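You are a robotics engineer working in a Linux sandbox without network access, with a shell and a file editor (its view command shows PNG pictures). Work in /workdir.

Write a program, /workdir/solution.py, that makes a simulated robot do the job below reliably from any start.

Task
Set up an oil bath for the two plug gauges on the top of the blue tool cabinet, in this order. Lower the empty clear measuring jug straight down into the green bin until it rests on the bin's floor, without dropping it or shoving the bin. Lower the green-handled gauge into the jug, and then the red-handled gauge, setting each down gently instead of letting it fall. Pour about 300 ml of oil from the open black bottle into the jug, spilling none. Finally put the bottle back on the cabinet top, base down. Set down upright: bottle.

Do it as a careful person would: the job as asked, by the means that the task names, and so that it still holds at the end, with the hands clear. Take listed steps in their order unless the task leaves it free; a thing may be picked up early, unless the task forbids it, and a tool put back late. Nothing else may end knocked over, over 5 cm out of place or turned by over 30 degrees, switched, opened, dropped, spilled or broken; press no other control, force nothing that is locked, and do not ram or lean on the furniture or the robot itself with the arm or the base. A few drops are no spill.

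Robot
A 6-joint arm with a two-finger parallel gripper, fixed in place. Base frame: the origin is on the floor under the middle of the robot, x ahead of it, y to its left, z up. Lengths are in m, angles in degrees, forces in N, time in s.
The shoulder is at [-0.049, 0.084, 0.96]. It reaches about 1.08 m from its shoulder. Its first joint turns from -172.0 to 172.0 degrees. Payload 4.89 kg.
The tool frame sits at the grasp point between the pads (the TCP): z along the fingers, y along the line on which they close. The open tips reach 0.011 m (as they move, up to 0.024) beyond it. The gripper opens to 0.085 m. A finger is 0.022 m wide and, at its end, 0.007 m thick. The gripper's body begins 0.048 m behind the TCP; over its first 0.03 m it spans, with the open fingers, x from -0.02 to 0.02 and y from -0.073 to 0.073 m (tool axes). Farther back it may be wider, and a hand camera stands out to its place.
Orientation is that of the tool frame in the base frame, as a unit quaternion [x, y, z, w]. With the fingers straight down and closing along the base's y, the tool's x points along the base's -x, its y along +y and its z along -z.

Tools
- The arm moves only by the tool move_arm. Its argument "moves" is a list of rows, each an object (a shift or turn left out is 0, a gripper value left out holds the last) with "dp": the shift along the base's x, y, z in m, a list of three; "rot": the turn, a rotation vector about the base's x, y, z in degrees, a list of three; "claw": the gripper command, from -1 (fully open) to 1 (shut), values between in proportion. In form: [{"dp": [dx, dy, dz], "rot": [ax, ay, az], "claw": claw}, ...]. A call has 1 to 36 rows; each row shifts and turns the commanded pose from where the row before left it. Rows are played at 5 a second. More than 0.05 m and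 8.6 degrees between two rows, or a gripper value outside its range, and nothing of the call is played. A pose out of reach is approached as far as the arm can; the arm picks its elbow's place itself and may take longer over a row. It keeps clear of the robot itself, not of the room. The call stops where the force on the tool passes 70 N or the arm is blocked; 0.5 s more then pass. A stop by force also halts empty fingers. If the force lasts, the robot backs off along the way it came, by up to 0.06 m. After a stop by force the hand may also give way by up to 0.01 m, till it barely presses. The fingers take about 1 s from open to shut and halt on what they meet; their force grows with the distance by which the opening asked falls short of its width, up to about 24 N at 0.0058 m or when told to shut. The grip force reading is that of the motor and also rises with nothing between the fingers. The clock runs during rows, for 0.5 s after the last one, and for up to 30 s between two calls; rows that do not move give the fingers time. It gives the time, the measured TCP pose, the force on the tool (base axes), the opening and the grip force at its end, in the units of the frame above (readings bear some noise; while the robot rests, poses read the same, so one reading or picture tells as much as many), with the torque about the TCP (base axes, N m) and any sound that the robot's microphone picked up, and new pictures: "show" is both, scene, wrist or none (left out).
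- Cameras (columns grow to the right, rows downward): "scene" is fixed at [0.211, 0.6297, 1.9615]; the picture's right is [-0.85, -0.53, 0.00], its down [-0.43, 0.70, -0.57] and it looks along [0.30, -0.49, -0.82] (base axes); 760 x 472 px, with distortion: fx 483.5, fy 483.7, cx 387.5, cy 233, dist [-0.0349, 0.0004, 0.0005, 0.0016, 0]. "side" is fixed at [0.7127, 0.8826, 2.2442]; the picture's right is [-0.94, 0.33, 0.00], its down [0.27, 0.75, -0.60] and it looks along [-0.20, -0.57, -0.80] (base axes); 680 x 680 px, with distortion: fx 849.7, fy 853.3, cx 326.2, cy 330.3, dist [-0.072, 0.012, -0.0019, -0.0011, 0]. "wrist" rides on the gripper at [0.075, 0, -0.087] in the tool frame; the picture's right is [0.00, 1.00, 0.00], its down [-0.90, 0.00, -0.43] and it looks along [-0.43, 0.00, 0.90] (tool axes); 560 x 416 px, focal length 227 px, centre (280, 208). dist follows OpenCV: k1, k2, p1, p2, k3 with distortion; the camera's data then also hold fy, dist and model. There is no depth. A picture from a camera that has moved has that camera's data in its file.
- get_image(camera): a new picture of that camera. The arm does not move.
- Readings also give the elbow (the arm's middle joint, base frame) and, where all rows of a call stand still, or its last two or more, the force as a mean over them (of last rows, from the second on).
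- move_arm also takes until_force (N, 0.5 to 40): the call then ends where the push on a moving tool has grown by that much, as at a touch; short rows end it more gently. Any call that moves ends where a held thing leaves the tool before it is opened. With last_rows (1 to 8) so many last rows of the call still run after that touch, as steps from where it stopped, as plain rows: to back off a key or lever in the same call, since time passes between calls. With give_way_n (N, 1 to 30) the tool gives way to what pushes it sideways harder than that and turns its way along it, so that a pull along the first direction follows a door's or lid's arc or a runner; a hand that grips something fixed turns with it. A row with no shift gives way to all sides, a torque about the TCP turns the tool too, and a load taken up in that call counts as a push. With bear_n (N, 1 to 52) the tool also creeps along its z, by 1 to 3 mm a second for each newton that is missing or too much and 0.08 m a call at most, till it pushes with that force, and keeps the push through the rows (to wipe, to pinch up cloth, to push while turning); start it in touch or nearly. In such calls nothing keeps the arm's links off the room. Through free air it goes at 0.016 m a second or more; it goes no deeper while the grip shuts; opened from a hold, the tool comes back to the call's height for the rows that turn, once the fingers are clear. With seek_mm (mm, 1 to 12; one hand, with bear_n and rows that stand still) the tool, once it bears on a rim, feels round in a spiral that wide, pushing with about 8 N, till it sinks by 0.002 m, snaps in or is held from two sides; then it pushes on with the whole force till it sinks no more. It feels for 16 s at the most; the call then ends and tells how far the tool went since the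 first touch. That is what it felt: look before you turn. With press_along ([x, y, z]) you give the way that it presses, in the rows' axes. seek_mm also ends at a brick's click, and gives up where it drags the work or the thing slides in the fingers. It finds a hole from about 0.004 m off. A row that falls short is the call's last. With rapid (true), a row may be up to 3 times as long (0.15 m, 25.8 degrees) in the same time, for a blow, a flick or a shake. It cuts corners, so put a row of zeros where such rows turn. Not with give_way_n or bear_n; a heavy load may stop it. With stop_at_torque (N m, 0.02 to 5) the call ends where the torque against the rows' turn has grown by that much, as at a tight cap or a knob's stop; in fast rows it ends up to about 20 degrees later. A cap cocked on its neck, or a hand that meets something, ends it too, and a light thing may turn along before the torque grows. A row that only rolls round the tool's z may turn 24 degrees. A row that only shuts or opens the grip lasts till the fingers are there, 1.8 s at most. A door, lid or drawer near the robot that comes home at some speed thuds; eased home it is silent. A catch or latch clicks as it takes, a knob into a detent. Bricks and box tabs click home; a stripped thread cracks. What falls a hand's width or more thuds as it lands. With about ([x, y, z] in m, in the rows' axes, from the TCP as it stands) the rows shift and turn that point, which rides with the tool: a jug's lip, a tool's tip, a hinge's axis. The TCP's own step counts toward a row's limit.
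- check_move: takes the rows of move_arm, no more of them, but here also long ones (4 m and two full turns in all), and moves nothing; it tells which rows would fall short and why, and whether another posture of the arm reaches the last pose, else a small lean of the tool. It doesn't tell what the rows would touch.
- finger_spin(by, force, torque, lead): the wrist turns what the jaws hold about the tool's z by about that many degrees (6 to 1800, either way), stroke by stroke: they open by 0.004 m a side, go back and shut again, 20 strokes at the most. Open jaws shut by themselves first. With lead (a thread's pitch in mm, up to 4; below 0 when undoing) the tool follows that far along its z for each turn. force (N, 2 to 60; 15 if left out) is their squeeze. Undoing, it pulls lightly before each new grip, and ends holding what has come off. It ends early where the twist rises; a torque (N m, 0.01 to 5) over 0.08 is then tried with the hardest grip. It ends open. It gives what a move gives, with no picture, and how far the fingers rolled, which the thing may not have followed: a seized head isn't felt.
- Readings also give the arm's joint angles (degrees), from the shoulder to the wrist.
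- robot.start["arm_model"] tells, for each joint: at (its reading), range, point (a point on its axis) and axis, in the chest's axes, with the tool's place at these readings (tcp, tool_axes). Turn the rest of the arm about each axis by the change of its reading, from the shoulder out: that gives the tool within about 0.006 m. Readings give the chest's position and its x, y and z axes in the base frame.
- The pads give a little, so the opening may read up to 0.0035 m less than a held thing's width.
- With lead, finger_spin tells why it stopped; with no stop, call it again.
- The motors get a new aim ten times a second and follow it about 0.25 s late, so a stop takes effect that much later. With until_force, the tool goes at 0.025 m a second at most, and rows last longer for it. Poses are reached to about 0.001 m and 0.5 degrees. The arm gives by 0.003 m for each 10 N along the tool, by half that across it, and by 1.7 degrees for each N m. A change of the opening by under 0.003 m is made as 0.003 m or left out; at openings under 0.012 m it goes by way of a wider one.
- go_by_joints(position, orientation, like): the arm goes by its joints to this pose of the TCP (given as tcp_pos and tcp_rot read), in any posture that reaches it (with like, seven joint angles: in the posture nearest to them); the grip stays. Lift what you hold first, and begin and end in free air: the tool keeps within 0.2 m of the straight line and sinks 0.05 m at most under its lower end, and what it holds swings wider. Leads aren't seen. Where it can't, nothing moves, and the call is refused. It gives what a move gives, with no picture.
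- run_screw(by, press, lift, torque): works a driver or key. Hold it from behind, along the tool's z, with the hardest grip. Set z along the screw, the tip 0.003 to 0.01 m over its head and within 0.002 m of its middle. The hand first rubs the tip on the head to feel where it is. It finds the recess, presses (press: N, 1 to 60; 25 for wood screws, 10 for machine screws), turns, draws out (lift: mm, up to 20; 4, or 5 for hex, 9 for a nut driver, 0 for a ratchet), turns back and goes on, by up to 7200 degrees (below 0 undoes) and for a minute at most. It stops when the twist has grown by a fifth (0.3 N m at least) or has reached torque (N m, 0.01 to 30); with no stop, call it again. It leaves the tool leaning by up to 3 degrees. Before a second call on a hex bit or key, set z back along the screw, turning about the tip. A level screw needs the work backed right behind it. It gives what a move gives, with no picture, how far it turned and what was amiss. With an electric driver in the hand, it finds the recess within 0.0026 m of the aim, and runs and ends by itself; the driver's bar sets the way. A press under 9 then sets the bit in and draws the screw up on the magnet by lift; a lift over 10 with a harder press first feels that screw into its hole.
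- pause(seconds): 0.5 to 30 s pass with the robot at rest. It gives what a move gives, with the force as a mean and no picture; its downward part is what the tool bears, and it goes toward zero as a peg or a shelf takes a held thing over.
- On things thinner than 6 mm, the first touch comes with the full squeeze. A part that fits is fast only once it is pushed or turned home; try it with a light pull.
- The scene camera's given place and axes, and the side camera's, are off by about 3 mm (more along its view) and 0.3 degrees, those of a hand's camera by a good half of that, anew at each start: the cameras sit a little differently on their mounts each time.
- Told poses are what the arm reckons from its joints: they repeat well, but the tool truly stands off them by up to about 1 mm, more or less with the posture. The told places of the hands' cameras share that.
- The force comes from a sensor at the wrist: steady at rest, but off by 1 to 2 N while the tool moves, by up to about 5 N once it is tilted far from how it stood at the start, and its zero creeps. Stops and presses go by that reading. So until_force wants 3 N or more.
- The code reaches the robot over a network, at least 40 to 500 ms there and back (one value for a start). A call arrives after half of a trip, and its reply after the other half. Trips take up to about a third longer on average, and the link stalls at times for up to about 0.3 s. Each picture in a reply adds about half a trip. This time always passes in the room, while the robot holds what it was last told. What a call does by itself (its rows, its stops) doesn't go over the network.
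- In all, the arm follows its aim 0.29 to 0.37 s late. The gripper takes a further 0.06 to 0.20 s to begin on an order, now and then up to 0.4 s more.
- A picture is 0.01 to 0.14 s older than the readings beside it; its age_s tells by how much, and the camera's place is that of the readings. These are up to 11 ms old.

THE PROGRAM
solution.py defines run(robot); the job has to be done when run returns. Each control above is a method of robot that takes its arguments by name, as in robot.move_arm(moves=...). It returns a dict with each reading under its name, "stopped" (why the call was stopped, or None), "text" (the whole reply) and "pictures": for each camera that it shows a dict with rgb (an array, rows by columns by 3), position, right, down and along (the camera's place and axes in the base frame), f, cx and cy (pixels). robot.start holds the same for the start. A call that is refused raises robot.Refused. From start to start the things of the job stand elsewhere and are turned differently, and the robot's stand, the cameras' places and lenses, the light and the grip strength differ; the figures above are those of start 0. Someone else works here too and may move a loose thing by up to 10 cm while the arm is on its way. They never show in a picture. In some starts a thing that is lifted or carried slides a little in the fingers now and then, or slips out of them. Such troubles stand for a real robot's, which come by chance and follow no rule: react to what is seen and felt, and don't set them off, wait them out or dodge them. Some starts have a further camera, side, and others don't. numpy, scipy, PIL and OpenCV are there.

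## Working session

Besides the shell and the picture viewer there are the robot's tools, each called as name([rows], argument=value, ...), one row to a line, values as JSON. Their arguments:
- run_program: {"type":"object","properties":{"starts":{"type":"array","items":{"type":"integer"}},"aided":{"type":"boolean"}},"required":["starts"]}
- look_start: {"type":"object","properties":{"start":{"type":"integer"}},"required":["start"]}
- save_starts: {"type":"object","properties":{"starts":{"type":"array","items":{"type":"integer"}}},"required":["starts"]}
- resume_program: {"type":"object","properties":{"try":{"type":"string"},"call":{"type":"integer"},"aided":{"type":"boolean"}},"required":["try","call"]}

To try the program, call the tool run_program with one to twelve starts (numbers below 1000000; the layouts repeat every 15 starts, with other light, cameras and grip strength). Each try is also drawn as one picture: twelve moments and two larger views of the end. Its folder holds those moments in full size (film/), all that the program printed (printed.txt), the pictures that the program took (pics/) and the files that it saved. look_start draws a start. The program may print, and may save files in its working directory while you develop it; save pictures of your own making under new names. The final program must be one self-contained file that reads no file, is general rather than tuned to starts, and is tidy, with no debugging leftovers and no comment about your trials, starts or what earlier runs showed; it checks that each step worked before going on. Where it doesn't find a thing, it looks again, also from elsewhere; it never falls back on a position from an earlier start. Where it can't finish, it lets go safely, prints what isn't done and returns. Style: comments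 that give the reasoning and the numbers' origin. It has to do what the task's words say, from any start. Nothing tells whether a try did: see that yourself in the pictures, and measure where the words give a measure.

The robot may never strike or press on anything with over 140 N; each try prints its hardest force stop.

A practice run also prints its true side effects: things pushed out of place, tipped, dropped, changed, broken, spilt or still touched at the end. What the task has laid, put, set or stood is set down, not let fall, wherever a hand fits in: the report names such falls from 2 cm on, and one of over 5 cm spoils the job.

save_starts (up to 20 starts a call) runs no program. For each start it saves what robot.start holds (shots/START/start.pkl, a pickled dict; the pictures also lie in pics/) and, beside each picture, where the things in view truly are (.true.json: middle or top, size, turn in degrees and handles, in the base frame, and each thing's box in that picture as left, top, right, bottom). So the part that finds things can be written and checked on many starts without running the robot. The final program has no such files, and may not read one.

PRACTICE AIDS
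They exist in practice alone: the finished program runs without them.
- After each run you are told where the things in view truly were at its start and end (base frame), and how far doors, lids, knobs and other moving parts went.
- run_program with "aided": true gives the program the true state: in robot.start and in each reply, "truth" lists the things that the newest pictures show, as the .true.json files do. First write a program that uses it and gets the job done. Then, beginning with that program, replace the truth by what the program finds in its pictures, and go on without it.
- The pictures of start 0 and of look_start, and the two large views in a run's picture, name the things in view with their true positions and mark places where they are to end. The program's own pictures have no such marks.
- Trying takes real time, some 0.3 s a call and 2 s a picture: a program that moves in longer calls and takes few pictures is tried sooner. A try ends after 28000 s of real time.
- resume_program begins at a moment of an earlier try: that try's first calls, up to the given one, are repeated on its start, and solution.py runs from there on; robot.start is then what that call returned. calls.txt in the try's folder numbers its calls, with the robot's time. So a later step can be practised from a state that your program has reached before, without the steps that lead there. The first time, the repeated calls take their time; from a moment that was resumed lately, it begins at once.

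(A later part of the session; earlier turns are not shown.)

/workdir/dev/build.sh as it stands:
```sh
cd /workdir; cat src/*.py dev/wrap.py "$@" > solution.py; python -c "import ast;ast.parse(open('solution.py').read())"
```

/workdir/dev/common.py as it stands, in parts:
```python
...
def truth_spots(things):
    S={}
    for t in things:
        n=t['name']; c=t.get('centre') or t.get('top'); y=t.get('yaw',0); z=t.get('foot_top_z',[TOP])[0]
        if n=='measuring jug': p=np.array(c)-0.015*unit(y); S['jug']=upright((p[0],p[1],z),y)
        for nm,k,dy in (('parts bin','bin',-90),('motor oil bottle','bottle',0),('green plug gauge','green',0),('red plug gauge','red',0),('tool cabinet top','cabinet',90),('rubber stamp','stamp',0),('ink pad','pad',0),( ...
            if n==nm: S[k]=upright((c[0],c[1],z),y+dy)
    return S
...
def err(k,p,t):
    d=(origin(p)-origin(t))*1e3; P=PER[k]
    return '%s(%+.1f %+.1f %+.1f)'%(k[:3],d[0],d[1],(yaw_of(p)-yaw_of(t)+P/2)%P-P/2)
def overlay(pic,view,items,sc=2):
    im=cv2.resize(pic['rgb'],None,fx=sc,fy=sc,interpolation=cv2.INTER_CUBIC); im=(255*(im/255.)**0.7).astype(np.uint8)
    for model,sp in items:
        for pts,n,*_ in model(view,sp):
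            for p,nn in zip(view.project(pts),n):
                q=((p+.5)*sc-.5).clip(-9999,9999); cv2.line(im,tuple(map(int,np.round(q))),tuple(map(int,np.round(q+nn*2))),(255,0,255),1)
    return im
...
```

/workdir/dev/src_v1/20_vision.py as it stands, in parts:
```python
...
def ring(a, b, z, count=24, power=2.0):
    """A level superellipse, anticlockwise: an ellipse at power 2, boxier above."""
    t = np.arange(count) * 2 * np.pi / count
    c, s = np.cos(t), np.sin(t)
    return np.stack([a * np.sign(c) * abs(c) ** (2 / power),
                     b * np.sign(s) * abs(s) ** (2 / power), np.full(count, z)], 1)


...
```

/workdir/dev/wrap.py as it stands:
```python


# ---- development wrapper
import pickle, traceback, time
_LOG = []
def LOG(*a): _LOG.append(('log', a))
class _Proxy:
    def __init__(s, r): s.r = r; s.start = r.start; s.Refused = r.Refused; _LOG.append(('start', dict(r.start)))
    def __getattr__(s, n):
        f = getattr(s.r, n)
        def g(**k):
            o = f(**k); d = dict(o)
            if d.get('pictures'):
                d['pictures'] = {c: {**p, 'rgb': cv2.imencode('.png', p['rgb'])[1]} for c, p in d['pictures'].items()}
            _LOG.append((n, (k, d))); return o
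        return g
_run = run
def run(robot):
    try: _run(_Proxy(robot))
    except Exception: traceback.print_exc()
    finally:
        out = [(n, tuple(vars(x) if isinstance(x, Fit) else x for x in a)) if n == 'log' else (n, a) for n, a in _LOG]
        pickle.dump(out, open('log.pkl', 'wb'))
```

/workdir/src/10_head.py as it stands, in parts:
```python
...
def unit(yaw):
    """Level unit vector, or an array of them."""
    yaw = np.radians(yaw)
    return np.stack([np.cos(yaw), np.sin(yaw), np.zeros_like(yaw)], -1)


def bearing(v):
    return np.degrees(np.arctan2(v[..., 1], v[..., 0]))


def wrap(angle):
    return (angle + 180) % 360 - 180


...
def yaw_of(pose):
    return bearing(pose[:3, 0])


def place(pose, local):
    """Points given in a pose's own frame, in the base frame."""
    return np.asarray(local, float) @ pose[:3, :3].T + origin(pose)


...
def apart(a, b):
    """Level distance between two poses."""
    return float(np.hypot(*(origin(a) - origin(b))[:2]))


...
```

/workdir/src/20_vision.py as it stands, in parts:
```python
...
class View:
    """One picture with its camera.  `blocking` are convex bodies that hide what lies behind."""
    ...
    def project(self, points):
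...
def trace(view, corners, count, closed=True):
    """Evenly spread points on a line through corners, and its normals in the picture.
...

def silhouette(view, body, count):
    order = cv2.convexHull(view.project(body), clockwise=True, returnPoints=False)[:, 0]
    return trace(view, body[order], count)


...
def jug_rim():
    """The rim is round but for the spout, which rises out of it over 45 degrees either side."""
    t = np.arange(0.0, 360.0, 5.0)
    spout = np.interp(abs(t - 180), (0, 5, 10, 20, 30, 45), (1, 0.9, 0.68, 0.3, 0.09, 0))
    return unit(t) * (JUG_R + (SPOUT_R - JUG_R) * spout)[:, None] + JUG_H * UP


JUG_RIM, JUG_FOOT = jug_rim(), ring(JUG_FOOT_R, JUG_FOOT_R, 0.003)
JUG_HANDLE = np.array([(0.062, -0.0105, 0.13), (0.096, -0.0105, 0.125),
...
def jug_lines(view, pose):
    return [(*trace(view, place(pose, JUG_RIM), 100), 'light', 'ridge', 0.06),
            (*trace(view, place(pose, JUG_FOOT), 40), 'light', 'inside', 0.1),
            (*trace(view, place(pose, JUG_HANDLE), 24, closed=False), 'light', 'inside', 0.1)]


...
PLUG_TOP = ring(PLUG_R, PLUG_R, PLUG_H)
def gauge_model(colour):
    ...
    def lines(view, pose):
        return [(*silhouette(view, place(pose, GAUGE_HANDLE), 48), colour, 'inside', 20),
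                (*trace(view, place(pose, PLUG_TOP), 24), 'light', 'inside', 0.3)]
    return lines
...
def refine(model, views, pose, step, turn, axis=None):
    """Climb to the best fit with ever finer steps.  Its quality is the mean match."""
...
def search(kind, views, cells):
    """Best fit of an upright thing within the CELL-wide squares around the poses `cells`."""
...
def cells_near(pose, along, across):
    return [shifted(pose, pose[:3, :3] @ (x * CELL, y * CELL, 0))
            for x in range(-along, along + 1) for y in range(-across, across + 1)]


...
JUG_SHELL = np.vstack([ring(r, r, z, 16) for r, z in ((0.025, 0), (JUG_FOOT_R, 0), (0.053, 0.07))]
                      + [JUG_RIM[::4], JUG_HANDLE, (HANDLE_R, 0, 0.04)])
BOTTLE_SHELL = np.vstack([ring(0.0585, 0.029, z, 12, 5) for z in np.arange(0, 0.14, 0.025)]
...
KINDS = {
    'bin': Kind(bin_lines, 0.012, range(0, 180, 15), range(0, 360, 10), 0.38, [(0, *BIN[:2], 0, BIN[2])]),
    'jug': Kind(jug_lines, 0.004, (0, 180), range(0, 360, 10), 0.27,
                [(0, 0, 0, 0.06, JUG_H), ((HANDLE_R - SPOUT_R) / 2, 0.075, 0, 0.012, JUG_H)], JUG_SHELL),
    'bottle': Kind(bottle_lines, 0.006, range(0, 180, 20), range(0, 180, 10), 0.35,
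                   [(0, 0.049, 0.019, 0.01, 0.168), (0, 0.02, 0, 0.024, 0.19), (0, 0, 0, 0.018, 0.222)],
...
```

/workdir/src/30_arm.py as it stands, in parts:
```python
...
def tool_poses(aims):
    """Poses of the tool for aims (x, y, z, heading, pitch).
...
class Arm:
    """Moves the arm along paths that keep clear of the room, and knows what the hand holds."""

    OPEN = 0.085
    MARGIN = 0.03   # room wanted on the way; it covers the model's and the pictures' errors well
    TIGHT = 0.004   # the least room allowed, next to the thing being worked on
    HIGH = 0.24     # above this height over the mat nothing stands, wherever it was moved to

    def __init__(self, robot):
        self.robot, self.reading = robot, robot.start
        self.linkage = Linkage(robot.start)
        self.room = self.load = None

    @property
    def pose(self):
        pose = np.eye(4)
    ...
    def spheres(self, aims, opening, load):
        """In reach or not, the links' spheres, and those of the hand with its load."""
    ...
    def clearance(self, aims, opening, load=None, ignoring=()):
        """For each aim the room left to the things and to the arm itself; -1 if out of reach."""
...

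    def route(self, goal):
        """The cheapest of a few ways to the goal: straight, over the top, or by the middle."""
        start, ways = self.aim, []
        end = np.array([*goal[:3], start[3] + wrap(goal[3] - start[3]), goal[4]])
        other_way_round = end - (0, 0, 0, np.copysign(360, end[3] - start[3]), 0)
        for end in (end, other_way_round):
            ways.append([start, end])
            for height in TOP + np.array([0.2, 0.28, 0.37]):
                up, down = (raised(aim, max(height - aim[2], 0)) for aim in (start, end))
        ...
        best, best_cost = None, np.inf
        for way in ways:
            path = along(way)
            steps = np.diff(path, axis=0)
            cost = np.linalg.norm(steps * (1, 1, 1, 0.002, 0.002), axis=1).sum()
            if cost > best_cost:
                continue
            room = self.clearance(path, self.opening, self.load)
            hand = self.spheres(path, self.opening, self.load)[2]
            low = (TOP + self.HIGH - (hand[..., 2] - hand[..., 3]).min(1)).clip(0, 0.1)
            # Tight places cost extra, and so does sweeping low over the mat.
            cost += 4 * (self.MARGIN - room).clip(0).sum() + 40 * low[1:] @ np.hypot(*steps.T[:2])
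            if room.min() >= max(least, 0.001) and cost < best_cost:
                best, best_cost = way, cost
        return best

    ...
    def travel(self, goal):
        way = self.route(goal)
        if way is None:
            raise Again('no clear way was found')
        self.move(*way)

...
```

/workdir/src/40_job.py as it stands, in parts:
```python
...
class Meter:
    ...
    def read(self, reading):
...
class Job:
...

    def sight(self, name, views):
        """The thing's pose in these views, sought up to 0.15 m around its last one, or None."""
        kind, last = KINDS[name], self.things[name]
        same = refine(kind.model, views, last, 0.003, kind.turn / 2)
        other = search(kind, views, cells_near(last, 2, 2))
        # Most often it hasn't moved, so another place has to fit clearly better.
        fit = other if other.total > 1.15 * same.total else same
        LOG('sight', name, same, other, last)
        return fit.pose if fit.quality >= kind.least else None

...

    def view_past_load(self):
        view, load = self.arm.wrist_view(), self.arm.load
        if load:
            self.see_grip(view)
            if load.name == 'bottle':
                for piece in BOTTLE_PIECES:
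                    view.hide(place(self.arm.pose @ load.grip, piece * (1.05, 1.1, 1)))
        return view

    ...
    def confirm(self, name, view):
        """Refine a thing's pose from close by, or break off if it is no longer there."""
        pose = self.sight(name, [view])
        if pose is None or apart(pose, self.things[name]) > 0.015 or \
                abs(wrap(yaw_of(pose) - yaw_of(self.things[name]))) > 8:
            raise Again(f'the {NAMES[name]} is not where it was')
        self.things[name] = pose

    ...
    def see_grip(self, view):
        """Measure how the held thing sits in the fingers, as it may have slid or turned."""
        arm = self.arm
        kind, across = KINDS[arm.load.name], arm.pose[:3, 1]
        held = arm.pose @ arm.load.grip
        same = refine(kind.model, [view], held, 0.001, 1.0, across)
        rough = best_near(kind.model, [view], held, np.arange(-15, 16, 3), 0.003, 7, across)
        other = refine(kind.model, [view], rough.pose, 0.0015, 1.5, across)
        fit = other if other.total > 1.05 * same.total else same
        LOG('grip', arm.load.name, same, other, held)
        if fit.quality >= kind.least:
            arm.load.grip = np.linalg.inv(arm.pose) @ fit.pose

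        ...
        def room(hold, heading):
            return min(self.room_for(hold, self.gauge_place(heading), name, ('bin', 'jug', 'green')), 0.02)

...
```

```bash
cd /workdir && bash dev/build.sh && cat > dev/show.py <<'E'
from common import *
def load(r):
    L=pickle.load(open(f'/workdir/runs/{r}/log.pkl','rb'))
    return L
def pic(o,c='wrist'):
    p=dict(o['pictures'][c]); p['rgb']=cv2.imdecode(p['rgb'],1) if p['rgb'].ndim<3 else p['rgb']; return p
def tiltof(P): return np.degrees(np.arctan2(P[:3,2]@unit(bearing(P[:3,1])-90),P[2,2]))
CEN={'jug':(0.015,0,.0725),'bottle':(0,0,.1113),'green':(0,0,.0485),'red':(0,0,.0485)}
FULL={'jug':'measuring jug','bottle':'motor oil bottle','green':'green plug gauge','red':'red plug gauge'}
if __name__=='__main__':
  for r in sys.argv[2:]:
    L=load(r); T={}; raw={}; t=0; n=0; print('==',r); mode=sys.argv[1]
    for i,(k,a) in enumerate(L):
        if k=='start': T.update(truth_spots(a.get('truth') or []))
        elif k!='log':
            n+=1; o=a[1]; t=o.get('time_s',t); T.update(truth_spots(o.get('truth') or [])); raw.update({x['name']:x for x in o.get('truth') or []})
            if o.get('stopped') and 'as was asked' not in o['stopped']: print(n,t,'STOP',o['stopped'])
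            if o.get('pictures'): cam=list(o['pictures'])[0][0]; pi=i
        elif a[0]=='sight' and 's' in mode:
            nm,same,other,last=a[1:]; f=other if other['total']>1.15*same['total'] else same
            print(n,f'[{pi}]',cam,'sight',nm,'%.2f/%.2f'%(same['quality'],other['quality']),'moved %.0f'%(apart(f['pose'],last)*1e3),err(nm,f['pose'],T[nm]) if nm in T else '')
        elif a[0]=='grip' and 'g' in mode:
            nm,same,other,last=a[1:]; f=other if other['total']>1.05*same['total'] else same; x=raw.get(FULL[nm])
            print(n,f'[{pi}]','grip',nm,'%.2f/%.2f'%(same['quality'],other['quality']),'tilt %.1f was %.1f'%(tiltof(f['pose']),tiltof(last)),'d',np.round((place(f['pose'],CEN[nm])-place(last,CEN[nm]))*1e3),*(('true',x['tilt'],np.round((place(f['pose'],CEN[nm])-x['centre'])*1e3)) if x else ()))
        elif a[0] not in('sight','grip') and (a[0][0] in mode):
            print(n,t,*[np.round(x,4 if isinstance(x,np.ndarray) else 1) if isinstance(x,(float,np.ndarray)) else x for x in a])
E
```

```text
(no output)
```

run_program(starts=[1,3], aided=true)

```text
start 1: the program ran to its end; ended at 71 s after 32 calls; force stops 0; side effects: none; picture: runs/011_start1/film.png
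truly, at the start (base frame, m): measuring jug middle [0.476, 0.366, 1.032], turned 86.0 degrees; parts bin middle [0.603, -0.13, 1.022], turned 92.0 degrees; green plug gauge middle [0.767, 0.285, 1.008], turned 37.0 degrees; red plug gauge middle [0.697, 0.349, 1.008], turned 76.0 degrees; motor oil bottle middle [0.446, 0.16, 1.071], turned -75.0 degrees; tool cabinet top top [0.618, 0.12, 0.96], turned -90.0 degrees
truly, at the end (base frame, m): measuring jug middle [0.476, 0.366, 1.032], turned 86.0 degrees; parts bin middle [0.603, -0.13, 1.022], turned 92.0 degrees; green plug gauge middle [0.767, 0.285, 1.008], turned 37.0 degrees; red plug gauge middle [0.697, 0.349, 1.008], turned 76.0 degrees; motor oil bottle middle [0.446, 0.16, 1.071], turned -75.0 degrees; tool cabinet top top [0.618, 0.12, 0.96], turned -90.0 degrees; rubber stamp middle [0.645, 0.3, 0.999], turned -90.0 degrees; ink pad middle [0.645, 0.16, 0.968], turned -90.0 degrees; top tool cabinet drawer middle [0.516, 0.12, 0.863], slid to 0.0 (shut 0.0, open 0.375)
truly, parts that move: top tool cabinet drawer slides from 0 (shut) to 375 (open) mm: 0 at the start, 0 to 0 on the way, 0 at the end
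lowering the jug into the bin: the measuring jug is not where it was; trying again
lowering the jug into the bin: the measuring jug is not where it was; trying again
lowering the jug into the bin: the measuring jug is not where it was; trying again
lowering the jug into the bin: the measuring jug is not where it was; trying again
lowering the jug into the bin: the measuring jug is not where it was; trying again
Not done: lowering the jug into the bin; lowering the green gauge into the jug; lowering the red gauge into the jug; pouring the oil; putting the bottle back

start 3: the program ran to its end; ended at 271 s after 120 calls; force stops 0; side effects: oil bottle is still touched; picture: runs/011_start3/film.png
truly, at the start (base frame, m): measuring jug middle [0.486, 0.288, 1.032], turned -117.0 degrees; parts bin middle [0.593, -0.15, 1.022], turned -90.0 degrees; green plug gauge middle [0.727, 0.318, 1.008], turned -45.0 degrees; red plug gauge middle [0.755, 0.228, 1.008], turned 148.0 degrees; motor oil bottle middle [0.652, -0.03, 1.071], turned 1.0 degrees; tool cabinet top top [0.618, 0.07, 0.96], turned -90.0 degrees
truly, at the end (base frame, m): measuring jug middle [0.595, -0.149, 1.036], turned 178.0 degrees; parts bin middle [0.593, -0.15, 1.022], turned -90.0 degrees; green plug gauge middle [0.594, -0.135, 1.016], turned 91.0 degrees; red plug gauge middle [0.621, -0.163, 1.016], turned 103.0 degrees; motor oil bottle middle [0.539, 0.021, 1.112], turned -91.0 degrees; tool cabinet top top [0.618, 0.07, 0.96], turned -90.0 degrees; ink pad middle [0.703, 0.11, 0.968], turned -90.0 degrees; top tool cabinet drawer middle [0.516, 0.07, 0.863], slid to 0.0 (shut 0.0, open 0.375); rubber stamp middle [0.703, 0.25, 0.999], turned -90.0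 degrees; lid middle [0.803, 0.05, 0.971], turned -90.0 degrees; second tool cabinet drawer middle [0.516, 0.07, 0.755], slid to 0.0 (shut 0.0, open 0.375)
truly, parts that move: top tool cabinet drawer slides from 0 (shut) to 375 (open) mm: 0 at the start, 0 to 0 on the way, 0 at the end; second tool cabinet drawer slides from 0 (shut) to 375 (open) mm: 0 at the start, 0 to 0 on the way, 0 at the end; third tool cabinet drawer slides from 0 (shut) to 375 (open) mm: 0 at the start, 0 to 0 on the way, 0 at the end
lowering the jug into the bin: the measuring jug is not where it was; trying again
pouring the oil: the measuring jug was not found; trying again
pouring the oil: the measuring jug was not found; trying again
pouring the oil: the measuring jug was not found; trying again
pouring the oil: the measuring jug was not found; trying again
pouring the oil: the measuring jug was not found; trying again
Not done: pouring the oil; putting the bottle back
```

```bash
cd /workdir && python dev/show.py sgtr 011_start1 | head -5; python dev/show.py sgtr 011_start3
```

```text
== 011_start1
9 [9] w sight jug 0.40/0.39 moved 0 jug(-1.1 +2.0 -1.8)
12 [13] w sight jug 0.18/0.24 moved 1 jug(-0.1 +1.5 +4.2)
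14 [16] w sight jug 0.37/0.37 moved 0 jug(-1.1 +1.6 -2.0)
17 [20] w sight jug 0.18/0.22 moved 1 jug(-0.1 +1.6 +64.0)
== 011_start3
9 [9] w sight jug 0.30/0.30 moved 3 jug(+0.9 -2.1 -0.2)
12 [13] w sight jug 0.25/0.25 moved 3 jug(-1.7 -2.4 -0.9)
14 [16] w sight jug 0.29/0.29 moved 0 jug(+1.3 -2.1 -0.2)
17 [20] w sight jug 0.28/0.27 moved 3 jug(-1.0 +0.6 -1.2)
22 [26] grip jug 0.27/0.30 tilt -5.2 was 0.0 d [ 3.  8. 13.] true 0 [ 3.  8. 13.]
24 [29] grip jug 0.29/0.28 tilt -4.4 was -4.9 d [-0. -2.  2.] true 0 [ 2.  6. 14.]
24 [29] w sight bin 0.41/0.41 moved 5 bin(+1.4 +1.9 -0.2)
26 [33] s sight bottle 0.61/0.60 moved 11 bot(+2.6 +9.8 -1.2)
26 [33] s sight bin 0.33/0.33 moved 8 bin(+1.0 +9.8 +0.6)
27 [36] grip jug 0.30/0.29 tilt -1.2 was -0.2 d [ 3.  1. -2.] true 5 [ 9.  2. 14.]
27 [36] w sight bin 0.39/0.39 moved 2 bin(+1.0 +3.4 +0.1)
30 [41] grip jug 0.32/0.34 tilt 8.0 was -0.2 d [-12.  -0.  -3.] true 5 [-4.  1. 10.]
32 76.7 touch jug False True [-8.000e-04 -4.000e-04  1.040e-02 -3.287e-01 -5.514e-01] [-0.5, 0.3, -1.2]
33 78.5 released jug [-0.7, -0.4, 0.3]
36 [50] w sight jug 0.40/0.40 moved 1 jug(-2.0 +0.5 -0.2)
38 [53] w sight green 0.52/0.52 moved 3 gre(-0.3 -0.6 +0.1)
41 [57] w sight green 0.47/0.47 moved 1 gre(+0.9 -1.3 +0.1)
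46 [63] grip green 0.42/0.42 tilt 2.4 was -0.1 d [-2. -1.  1.] true 0 [-0. -1.  1.]
48 [66] grip green 0.30/0.26 tilt -0.4 was 2.6 d [ 5.  0. -6.] true 0 [ 6. -2. -5.]
48 [66] w sight jug 0.52/0.51 moved 1 jug(-1.2 -0.2 -0.7)
50 [70] s sight bottle 0.62/0.62 moved 11 bot(+2.2 +9.8 -1.2)
50 [70] s sight bin 0.33/0.33 moved 5 bin(+0.6 +8.6 +0.1)
51 [73] grip green 0.32/0.33 tilt 2.9 was -0.1 d [ 2. -3.  4.] true 1 [-0.  3. -1.]
51 [73] w sight jug 0.33/0.33 moved 2 jug(+0.3 -0.2 -0.7)
54 [78] grip green 0.35/0.34 tilt -4.0 was 0.0 d [ 2. -1. -0.] true 2 [ 1.  2. -2.]
56 137.3 touch green False True [-0.0002 -0.0002 -0.0014  0.0385 -0.0171] [-0.5, -0.6, -1.9]
57 138.8 released green [-0.1, -0.7, 1.3]
59 [86] w sight green 0.36/0.36 moved 2 gre(+2.5 +0.3 +0.3)
61 [89] w sight red 0.60/0.60 moved 2 red(-0.0 -0.6 +0.1)
64 [93] w sight red 0.57/0.57 moved 1 red(+0.3 -1.3 +0.1)
69 [99] grip red 0.48/0.50 tilt 2.2 was -0.3 d [-0. -3.  1.] true 1 [-0. -2.  1.]
71 [102] grip red 0.38/0.38 tilt -0.9 was 2.1 d [-1.  0. -1.] true 1 [-1. -3.  0.]
71 [102] w sight jug 0.50/0.49 moved 2 jug(-0.6 +0.7 -0.2)
73 [106] s sight bottle 0.62/0.62 moved 11 bot(+2.2 +9.8 -1.2)
73 [106] s sight bin 0.33/0.33 moved 6 bin(+1.0 +9.4 +0.6)
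74 [109] grip red 0.41/0.41 tilt 0.7 was 0.2 d [ 2. -2. -2.] true 0 [-1. -3. -2.]
74 [109] w sight jug 0.32/0.32 moved 3 jug(-3.6 +0.7 +2.6)
77 [114] grip red 0.27/0.28 tilt -3.6 was -0.1 d [ 2. -2. -3.] true 1 [ 2. -4. -6.]
79 189.5 touch red False True [ 1.000e-04 -8.000e-04 -1.600e-03  2.989e-01  1.791e-01] [0.1, 0.3, -1.5]
80 191.1 released red [0.1, 0.2, 0.6]
82 [122] w sight red 0.29/0.29 moved 2 red(-1.2 +0.1 +0.4)
84 [125] w sight bottle 0.59/0.59 moved 2 bot(-0.8 -1.0 +3.6)
92 [134] w sight bottle 0.62/0.63 moved 0 bot(-0.8 -1.4 +3.8)
95 [138] w sight bottle 0.58/0.58 moved 2 bot(+1.1 -1.4 +0.8)
100 [144] grip bottle 0.56/0.55 tilt 4.2 was 0.2 d [ 1. -2. -3.] true 0 [ 3. -1.  4.]
102 [147] s sight bin 0.45/0.45 moved 4 bin(+0.6 +7.5 +0.3)
103 [149] grip bottle 0.51/0.51 tilt 0.4 was -0.1 d [-0. -4. -4.] true 2 [-2. -4. -0.]
106 [153] grip bottle 0.52/0.52 tilt 0.1 was 0.1 d [0. 1. 0.] true 3 [-1. -3.  0.]
108 242.6 touch bottle False True [ 2.000e-04  5.000e-04  2.800e-03 -2.260e-01 -2.813e-01] [-0.4, -0.6, -7.9]
109 244.6 released bottle [-0.3, -0.7, 0.5]
112 [162] w sight bottle 0.54/0.54 moved 8 bot(-0.5 -0.4 -0.2)
115 [166] w sight bottle 0.55/0.55 moved 5 bot(+2.5 -4.5 -0.3)
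120 [172] grip bottle 0.38/0.32 tilt -0.8 was 0.2 d [2. 5. 1.] true 0 [ 2.  1. -1.]
```

```bash
cd /workdir && cat > dev/ov.py <<'E'
# ov.py run idx... : pictures with the logged fits that follow them
from show import *
r=sys.argv[1]; ims=[]; cache={}
for a in sys.argv[2:]:
    if '_' in a: r=a; continue
    L=cache.setdefault(r,None) or cache.__setitem__(r,load(r)) or cache[r]
    i=int(a); o=L[i][1][1]; p=pic(o,list(o['pictures'])[0]); v=View(p); items=[]
    for k,x in L[i+1:]:
        if k!='log': break
        if x[0] in('sight','grip'):
            f=x[3] if x[3]['total']>(1.15 if x[0]=='sight' else 1.05)*x[2]['total'] else x[2]
            items.append((KINDS[x[1]].model,f['pose']))
    ims.append(cv2.resize(overlay(p,v,items,2),(896,666),interpolation=cv2.INTER_AREA))
if len(ims)%2 and len(ims)>1: ims.append(ims[0]*0)
cv2.imwrite('dev/m.png',np.vstack([np.hstack(ims[i:i+2]) for i in range(0,len(ims),2)])[...,::-1])
E
python - <<'E'
import sys; sys.path.insert(0,'dev')
from show import *
L=load('011_start3'); print([(i,k) for i,(k,a) in enumerate(L)][170:])
E
python dev/ov.py 011_start1 13 011_start3 9 26 36 41 73
```

```text
[(170, 'move_arm'), (171, 'move_arm'), (172, 'get_image'), (173, 'log')]
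```

View /workdir/dev/m.png

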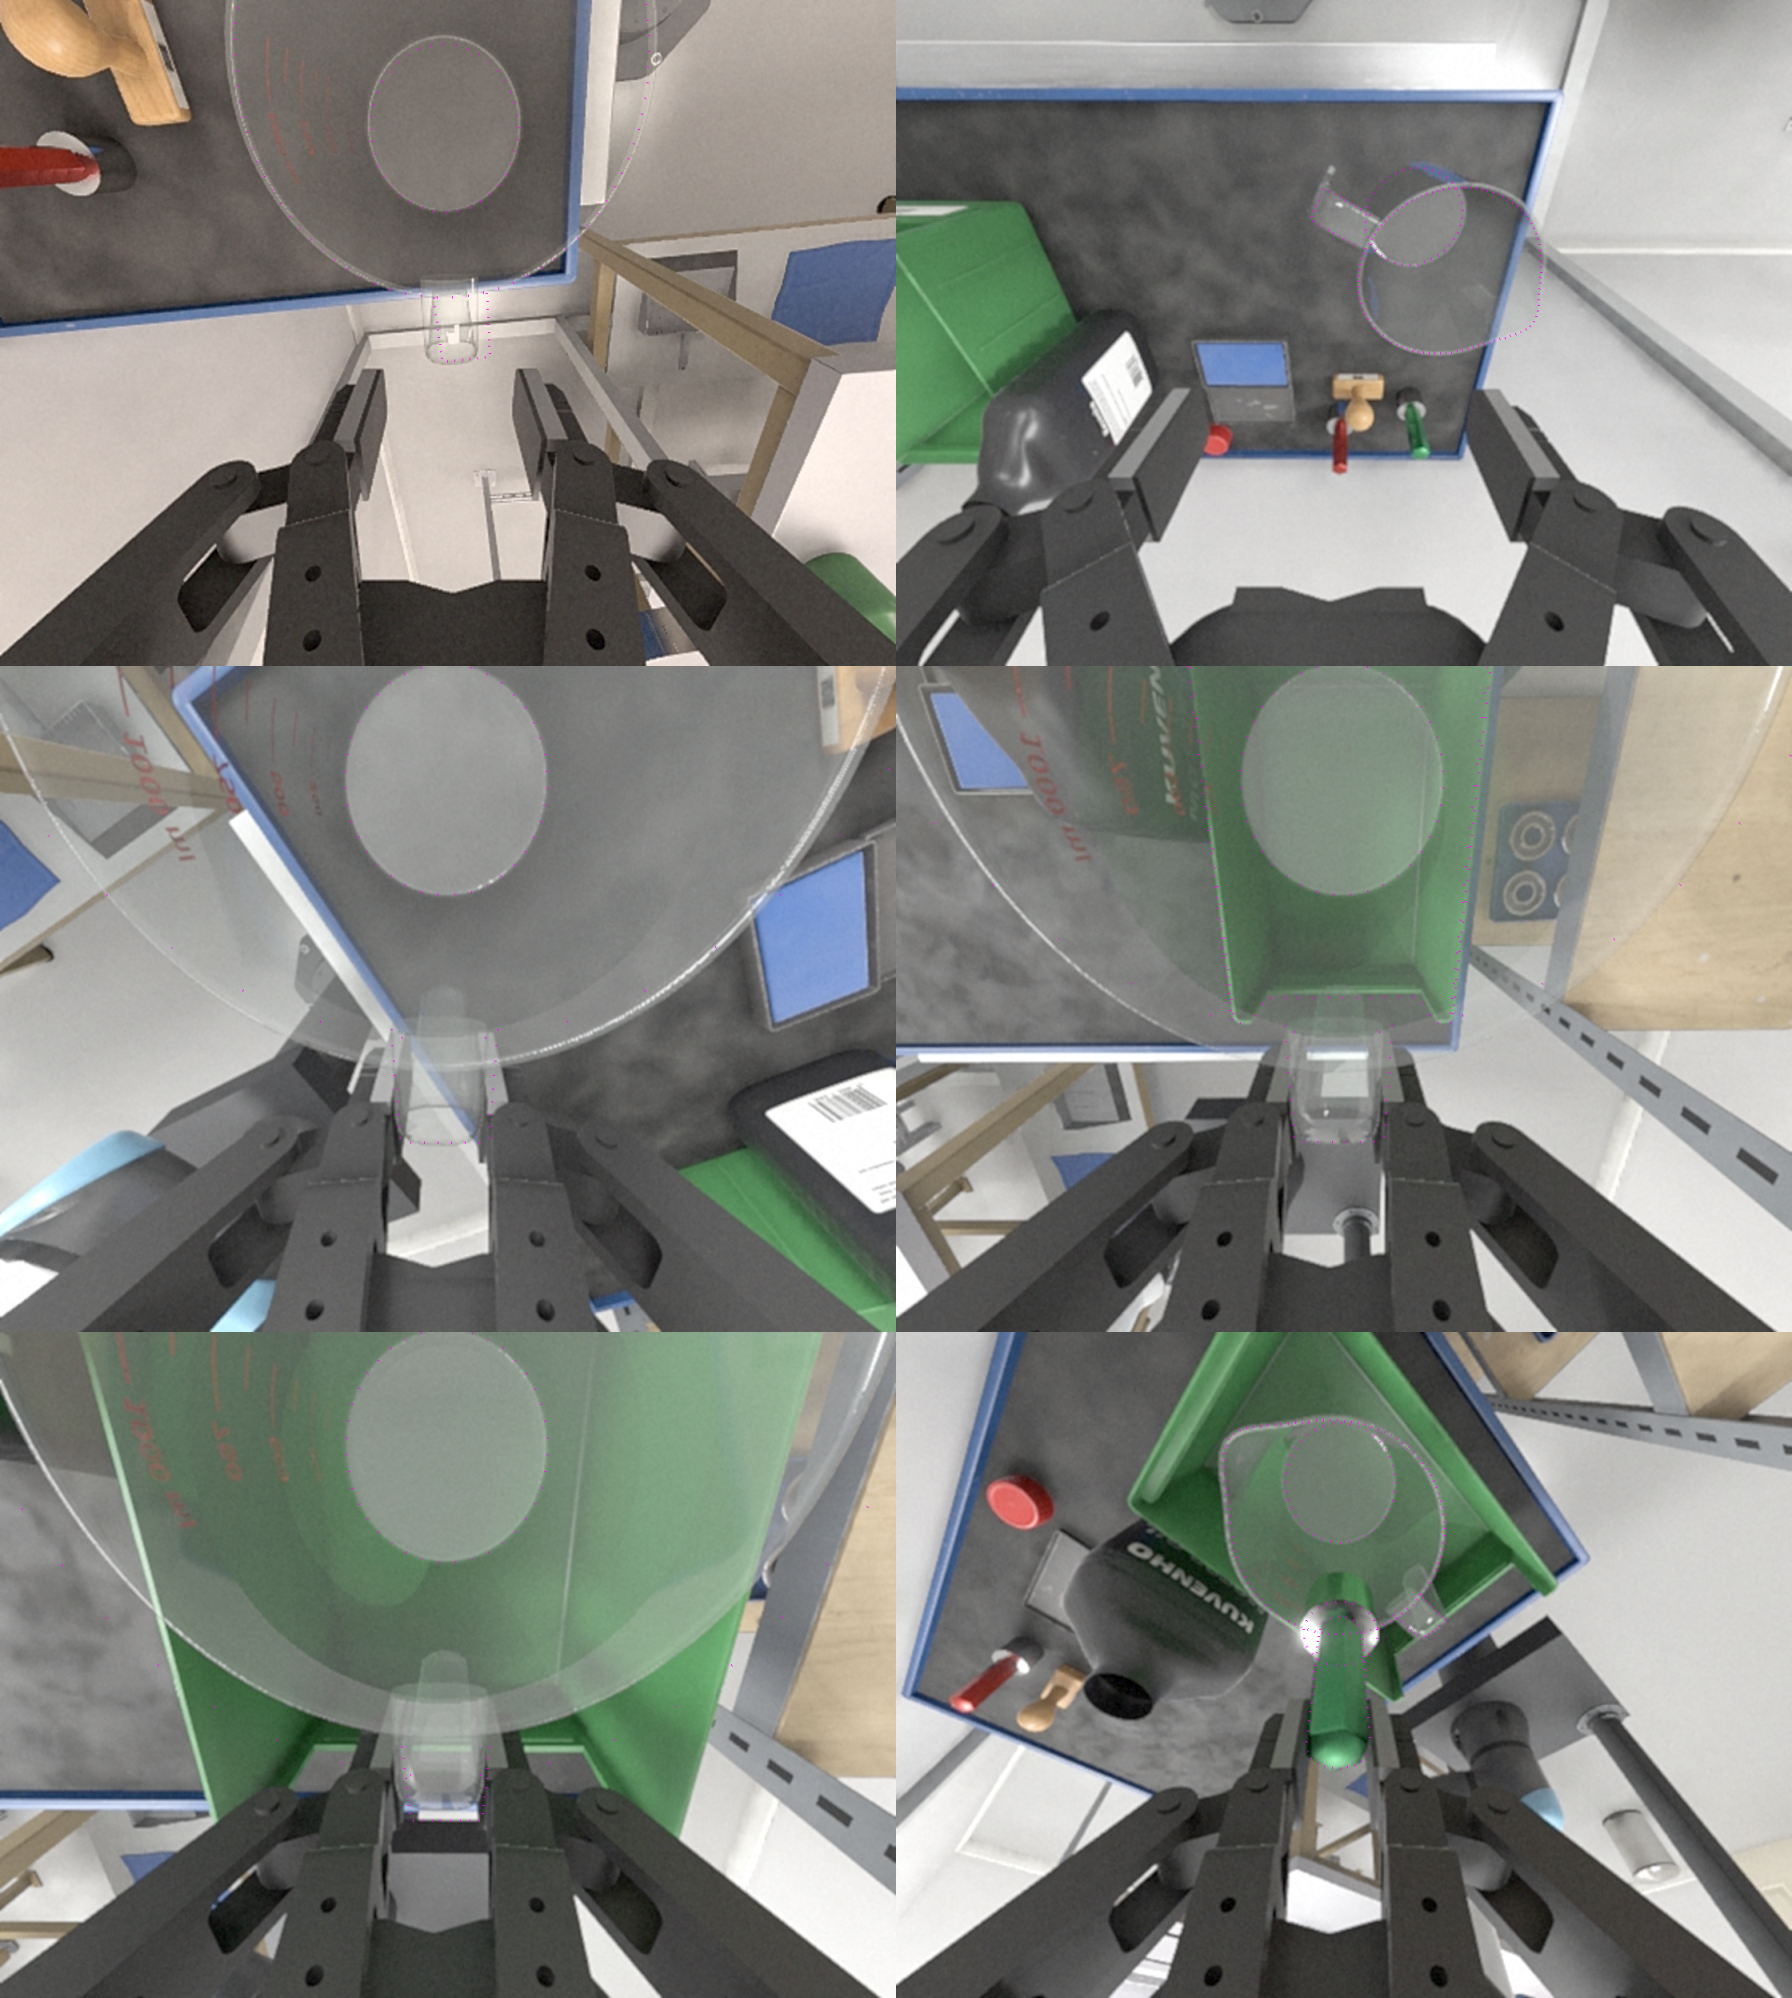

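```bash
cd /workdir && python - <<'E'
p='src/20_vision.py'; s=open(p).read()
s=s.replace('''def silhouette(view, body, count):''','''def loop(view, points):
    """Like trace, for a closed line whose points are given."""
    pixels = view.project(points)
    steps = np.roll(pixels, -1, 0) - np.roll(pixels, 1, 0)
    return points, steps[:, ::-1] * np.float32((-1, 1)) / (np.hypot(*steps.T)[:, None] + 1e-6)


def silhouette(view, body, count):''')
s=s.replace("t = np.arange(0.0, 360.0, 5.0)","t = np.arange(0.0, 360.0, 3.0)").replace("ring(JUG_FOOT_R, JUG_FOOT_R, 0.003)","ring(JUG_FOOT_R, JUG_FOOT_R, 0.003, 48)").replace("JUG_RIM[::4]","JUG_RIM[::6]")
s=s.replace("(*trace(view, place(pose, JUG_RIM), 100), 'light'","(*loop(view, place(pose, JUG_RIM)), 'light'").replace("(*trace(view, place(pose, JUG_FOOT), 40), 'light'","(*loop(view, place(pose, JUG_FOOT)), 'light'").replace("(*trace(view, place(pose, PLUG_TOP), 24), 'light'","(*loop(view, place(pose, PLUG_TOP)), 'light'")
open(p,'w').write(s)

p='src/30_arm.py'; s=open(p).read()
s=s.replace('''    HIGH = 0.24     # above this height over the mat nothing stands, wherever it was moved to
''','')
s=s.replace('''    def route(self, goal):''','''    def headroom(self, aims):
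        """How far hand and load are above the tallest thing, wherever that has been moved to."""
        hand = self.spheres(np.array(aims), self.opening, self.load)[2]
        tallest = JUG_H if self.load and self.load.name == 'bottle' else BOTTLE_H
        return (hand[..., 2] - hand[..., 3]).min(1) - TOP - tallest

    def route(self, goal):''')
s=s.replace('''            hand = self.spheres(path, self.opening, self.load)[2]
            low = (TOP + self.HIGH - (hand[..., 2] - hand[..., 3]).min(1)).clip(0, 0.1)
''','''            low = (self.MARGIN - self.headroom(path)).clip(0, 0.1)
''')
open(p,'w').write(s)

p='src/40_job.py'; s=open(p).read()
a=s.index('    def sight('); b=s.index('    def view_past_load')
s=s[:a]+'''    def sight(self, name, views, turn=2.0):
        """The thing's pose in these views, sought up to 0.15 m around its last one, or None."""
        kind, last = KINDS[name], self.things[name]
        same = refine(kind.model, views, last, 0.003, min(turn, kind.turn))
        other = search(kind, views, cells_near(last, 2, 2))
        LOG('sight', name, same, other, last)
        # Most often it hasn't moved: another place has to fit clearly better, and at the old
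        # one a fainter match will do.
        if other.total > 1.15 * same.total and (turn or apart(other.pose, same.pose) > 0.01):
            same = other
        least = kind.least * (0.6 if apart(same.pose, last) < 0.008 else 1)
        return same.pose if same.quality >= least else None

    def view_from_above(self, name, side):
        """Bring the camera about 0.3 m from the thing, to one side of it or the other."""
        arm, load = self.arm, self.arm.load
        pitch = arm.aim[4] if load else 98
        # Where the thing is to be in the picture: above the fingers, and beside a held bottle.
        gaze = np.array((-0.6, 0.85 * side, 1) if pitch < 45 else (-0.22, 0.15 * side, 1))
        headings = list(yaw_of(self.room.cabinet) + 180 + np.array((0, 30, -30, 60, -60, 90, -90, 120, -120)))
        if load:
            headings.sort(key=lambda heading: abs(wrap(heading - arm.aim[3])))
        for distance in np.arange(0.3, 0.6, 0.04):
            eye = (0.075, 0, -0.087) + distance * gaze / np.linalg.norm(gaze)
            for heading in headings:
                aim = np.array([0, 0, 0, heading, pitch])
                aim[:3] = place(self.things[name], (0, 0, 0.09)) - place(tool_poses(aim), eye)
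                if min(arm.headroom([aim]), arm.clearance([aim], arm.opening, load)) > 0.02 and arm.route(aim):
                    arm.travel(aim)
                    return [self.view_past_load()]
        return []

'''+s[b:]
s=s.replace('''        pose = self.sight(name, [view])
        if pose is None or apart(pose, self.things[name]) > 0.015 or \\
                abs(wrap(yaw_of(pose) - yaw_of(self.things[name]))) > 8:
''','''        # Only the bottle shows its yaw better from close by than from above.
        pose = self.sight(name, [view], turn=2.0 if name == 'bottle' else 0.0)
        if pose is None or apart(pose, self.things[name]) > 0.015 or \\
                abs(wrap(yaw_of(pose) - yaw_of(self.things[name]))) > 8:
''')
s=s.replace('''        same = refine(kind.model, [view], held, 0.001, 1.0, across)''','''        same = refine(kind.model, [view], held, 0.001, 0.0)''').replace("other.total > 1.05 * same.total","other.total > 1.2 * same.total").replace("if fit.quality >= kind.least:\n            arm.load.grip","if fit.quality >= 0.7 * kind.least:\n            arm.load.grip")
open(p,'w').write(s)
E
sed -i "s/1.05\*same/1.2*same/" dev/show.py; sed -i "s/else 1.05/else 1.2/" dev/ov.py; bash dev/build.sh
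```

```text
(no output)
```

run_program(starts=[1,3,6,10], aided=true)

```text
start 1: the program ran to its end; ended at 234 s after 105 calls; force stops 0; side effects: nogo gauge is still touched; picture: runs/012_start1/film.png
truly, at the start (base frame, m): measuring jug middle [0.476, 0.366, 1.032], turned 86.0 degrees; parts bin middle [0.603, -0.13, 1.022], turned 92.0 degrees; green plug gauge middle [0.767, 0.285, 1.008], turned 37.0 degrees; red plug gauge middle [0.697, 0.349, 1.008], turned 76.0 degrees; motor oil bottle middle [0.446, 0.16, 1.071], turned -75.0 degrees; tool cabinet top top [0.618, 0.12, 0.96], turned -90.0 degrees
truly, at the end (base frame, m): measuring jug middle [0.605, -0.128, 1.036], turned -177.0 degrees; parts bin middle [0.603, -0.13, 1.022], turned 92.0 degrees; green plug gauge middle [0.627, -0.114, 1.016], turned 91.0 degrees; red plug gauge middle [0.61, -0.14, 1.193], turned -40.0 degrees; motor oil bottle middle [0.446, 0.16, 1.071], turned -75.0 degrees; tool cabinet top top [0.618, 0.12, 0.96], turned -90.0 degrees; box of panel pins middle [0.462, -0.441, 1.398], turned -85.0 degrees; lid middle [0.745, 0.1, 0.971], turned -90.0 degrees; ink pad middle [0.645, 0.16, 0.968], turned -90.0 degrees
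truly, parts that move: top tool cabinet drawer slides from 0 (shut) to 375 (open) mm: 0 at the start, 0 to 0 on the way, 0 at the end; second tool cabinet drawer slides from 0 (shut) to 375 (open) mm: 0 at the start, 0 to 0 on the way, 0 at the end
lowering the red gauge into the jug: the red gauge did not come to rest at the right height; trying again
lowering the red gauge into the jug: the red gauge did not come to rest at the right height; trying again
lowering the red gauge into the jug: the red gauge did not come to rest at the right height; trying again
lowering the red gauge into the jug: the red gauge did not come to rest at the right height; trying again
lowering the red gauge into the jug: the red gauge did not come to rest at the right height; trying again
Not done: lowering the red gauge into the jug; pouring the oil; putting the bottle back

start 3: the program ran to its end; ended at 266 s after 120 calls; force stops 0; side effects: oil bottle is still touched; picture: runs/012_start3/film.png
truly, at the start (base frame, m): measuring jug middle [0.486, 0.288, 1.032], turned -117.0 degrees; parts bin middle [0.593, -0.15, 1.022], turned -90.0 degrees; green plug gauge middle [0.727, 0.318, 1.008], turned -45.0 degrees; red plug gauge middle [0.755, 0.228, 1.008], turned 148.0 degrees; motor oil bottle middle [0.652, -0.03, 1.071], turned 1.0 degrees; tool cabinet top top [0.618, 0.07, 0.96], turned -90.0 degrees
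truly, at the end (base frame, m): measuring jug middle [0.597, -0.149, 1.036], turned 179.0 degrees; parts bin middle [0.593, -0.15, 1.022], turned -90.0 degrees; green plug gauge middle [0.596, -0.132, 1.016], turned 104.0 degrees; red plug gauge middle [0.621, -0.164, 1.016], turned 95.0 degrees; motor oil bottle middle [0.64, 0.066, 1.252], turned -74.0 degrees; tool cabinet top top [0.618, 0.07, 0.96], turned -90.0 degrees; ink pad middle [0.703, 0.11, 0.968], turned -90.0 degrees; rubber stamp middle [0.703, 0.25, 0.999], turned -90.0 degrees; lid middle [0.803, 0.05, 0.971], turned -90.0 degrees; top tool cabinet drawer middle [0.516, 0.07, 0.863], slid to 0.0 (shut 0.0, open 0.375)
truly, parts that move: top tool cabinet drawer slides from 0 (shut) to 375 (open) mm: 0 at the start, 0 to 0 on the way, 0 at the end; second tool cabinet drawer slides from 0 (shut) to 375 (open) mm: 0 at the start, 0 to 0 on the way, 0 at the end; third tool cabinet drawer slides from 0 (shut) to 375 (open) mm: 0 at the start, 0 to 0 on the way, 0 at the end
pouring the oil: the arm didn't get to its aim (fell short); trying again
pouring the oil: the arm didn't get to its aim (fell short); trying again
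pouring the oil: the arm didn't get to its aim (fell short); trying again
pouring the oil: the arm didn't get to its aim (fell short); trying again
pouring the oil: the arm didn't get to its aim (fell short); trying again
Not done: pouring the oil; putting the bottle back

start 6: the program ran to its end; ended at 113 s after 52 calls; force stops 0; side effects: go gauge is still touched; picture: runs/012_start6/film.png
truly, at the start (base frame, m): measuring jug middle [0.496, 0.264, 1.032], turned -175.0 degrees; parts bin middle [0.687, -0.19, 1.022], turned 118.0 degrees; green plug gauge middle [0.803, 0.188, 1.008], turned 131.0 degrees; red plug gauge middle [0.76, 0.083, 1.008], turned 53.0 degrees; motor oil bottle middle [0.468, -0.089, 1.071], turned -41.0 degrees; tool cabinet top top [0.618, 0.02, 0.96], turned -90.0 degrees; box of panel pins middle [0.462, -0.541, 1.398], turned -85.0 degrees
truly, at the end (base frame, m): measuring jug middle [0.686, -0.189, 1.036], turned -152.0 degrees; parts bin middle [0.687, -0.19, 1.022], turned 118.0 degrees; green plug gauge middle [0.597, -0.237, 1.263], turned 131.0 degrees; red plug gauge middle [0.76, 0.083, 1.008], turned 53.0 degrees; motor oil bottle middle [0.468, -0.089, 1.071], turned -41.0 degrees; tool cabinet top top [0.618, 0.02, 0.96], turned -90.0 degrees; box of panel pins middle [0.462, -0.541, 1.398], turned -85.0 degrees; lid middle [0.723, 0.0, 0.971], turned -90.0 degrees
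truly, parts that move: top tool cabinet drawer slides from 0 (shut) to 375 (open) mm: 0 at the start, 0 to 0 on the way, 0 at the end; second tool cabinet drawer slides from 0 (shut) to 375 (open) mm: 0 at the start, 0 to 0 on the way, 0 at the end
lowering the green gauge into the jug: no clear way was found; trying again
lowering the green gauge into the jug: no clear way was found; trying again
lowering the green gauge into the jug: no clear way was found; trying again
lowering the green gauge into the jug: no clear way was found; trying again
lowering the green gauge into the jug: no clear way was found; trying again
Not done: lowering the green gauge into the jug; lowering the red gauge into the jug; pouring the oil; putting the bottle back

start 10: the program ran to its end; ended at 204 s after 99 calls; force stops 0; side effects: oil bottle is still touched; picture: runs/012_start10/film.png
truly, at the start (base frame, m): measuring jug middle [0.481, 0.238, 1.032], turned -35.0 degrees; parts bin middle [0.582, -0.089, 1.022], turned -101.0 degrees; green plug gauge middle [0.8, 0.238, 1.008], turned -159.0 degrees; red plug gauge middle [0.816, 0.34, 1.008], turned -103.0 degrees; motor oil bottle middle [0.51, 0.068, 1.071], turned 0.0 degrees; tool cabinet top top [0.618, 0.07, 0.96], turned -90.0 degrees
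truly, at the end (base frame, m): measuring jug middle [0.585, -0.089, 1.036], turned -13.0 degrees; parts bin middle [0.582, -0.089, 1.022], turned -101.0 degrees; green plug gauge middle [0.566, -0.106, 1.016], turned 110.0 degrees; red plug gauge middle [0.579, -0.064, 1.016], turned -20.0 degrees; motor oil bottle middle [0.509, 0.066, 1.106], turned 0.0 degrees; tool cabinet top top [0.618, 0.07, 0.96], turned -90.0 degrees; ink pad middle [0.68, 0.128, 0.968], turned -90.0 degrees; rubber stamp middle [0.68, 0.268, 0.999], turned -90.0 degrees; top tool cabinet drawer middle [0.516, 0.07, 0.863], slid to 0.0 (shut 0.0, open 0.375); lid middle [0.78, 0.068, 0.971], turned -90.0 degrees
truly, parts that move: top tool cabinet drawer slides from 0 (shut) to 375 (open) mm: 0 at the start, 0 to 0 on the way, 0 at the end; second tool cabinet drawer slides from 0 (shut) to 375 (open) mm: 0 at the start, 0 to 0 on the way, 0 at the end; third tool cabinet drawer slides from 0 (shut) to 375 (open) mm: 0 at the start, 0 to 0 on the way, 0 at the end
pouring the oil: no clear way was found; trying again
pouring the oil: no clear way was found; trying again
pouring the oil: no clear way was found; trying again
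pouring the oil: no clear way was found; trying again
pouring the oil: no clear way was found; trying again
Not done: pouring the oil; putting the bottle back
```

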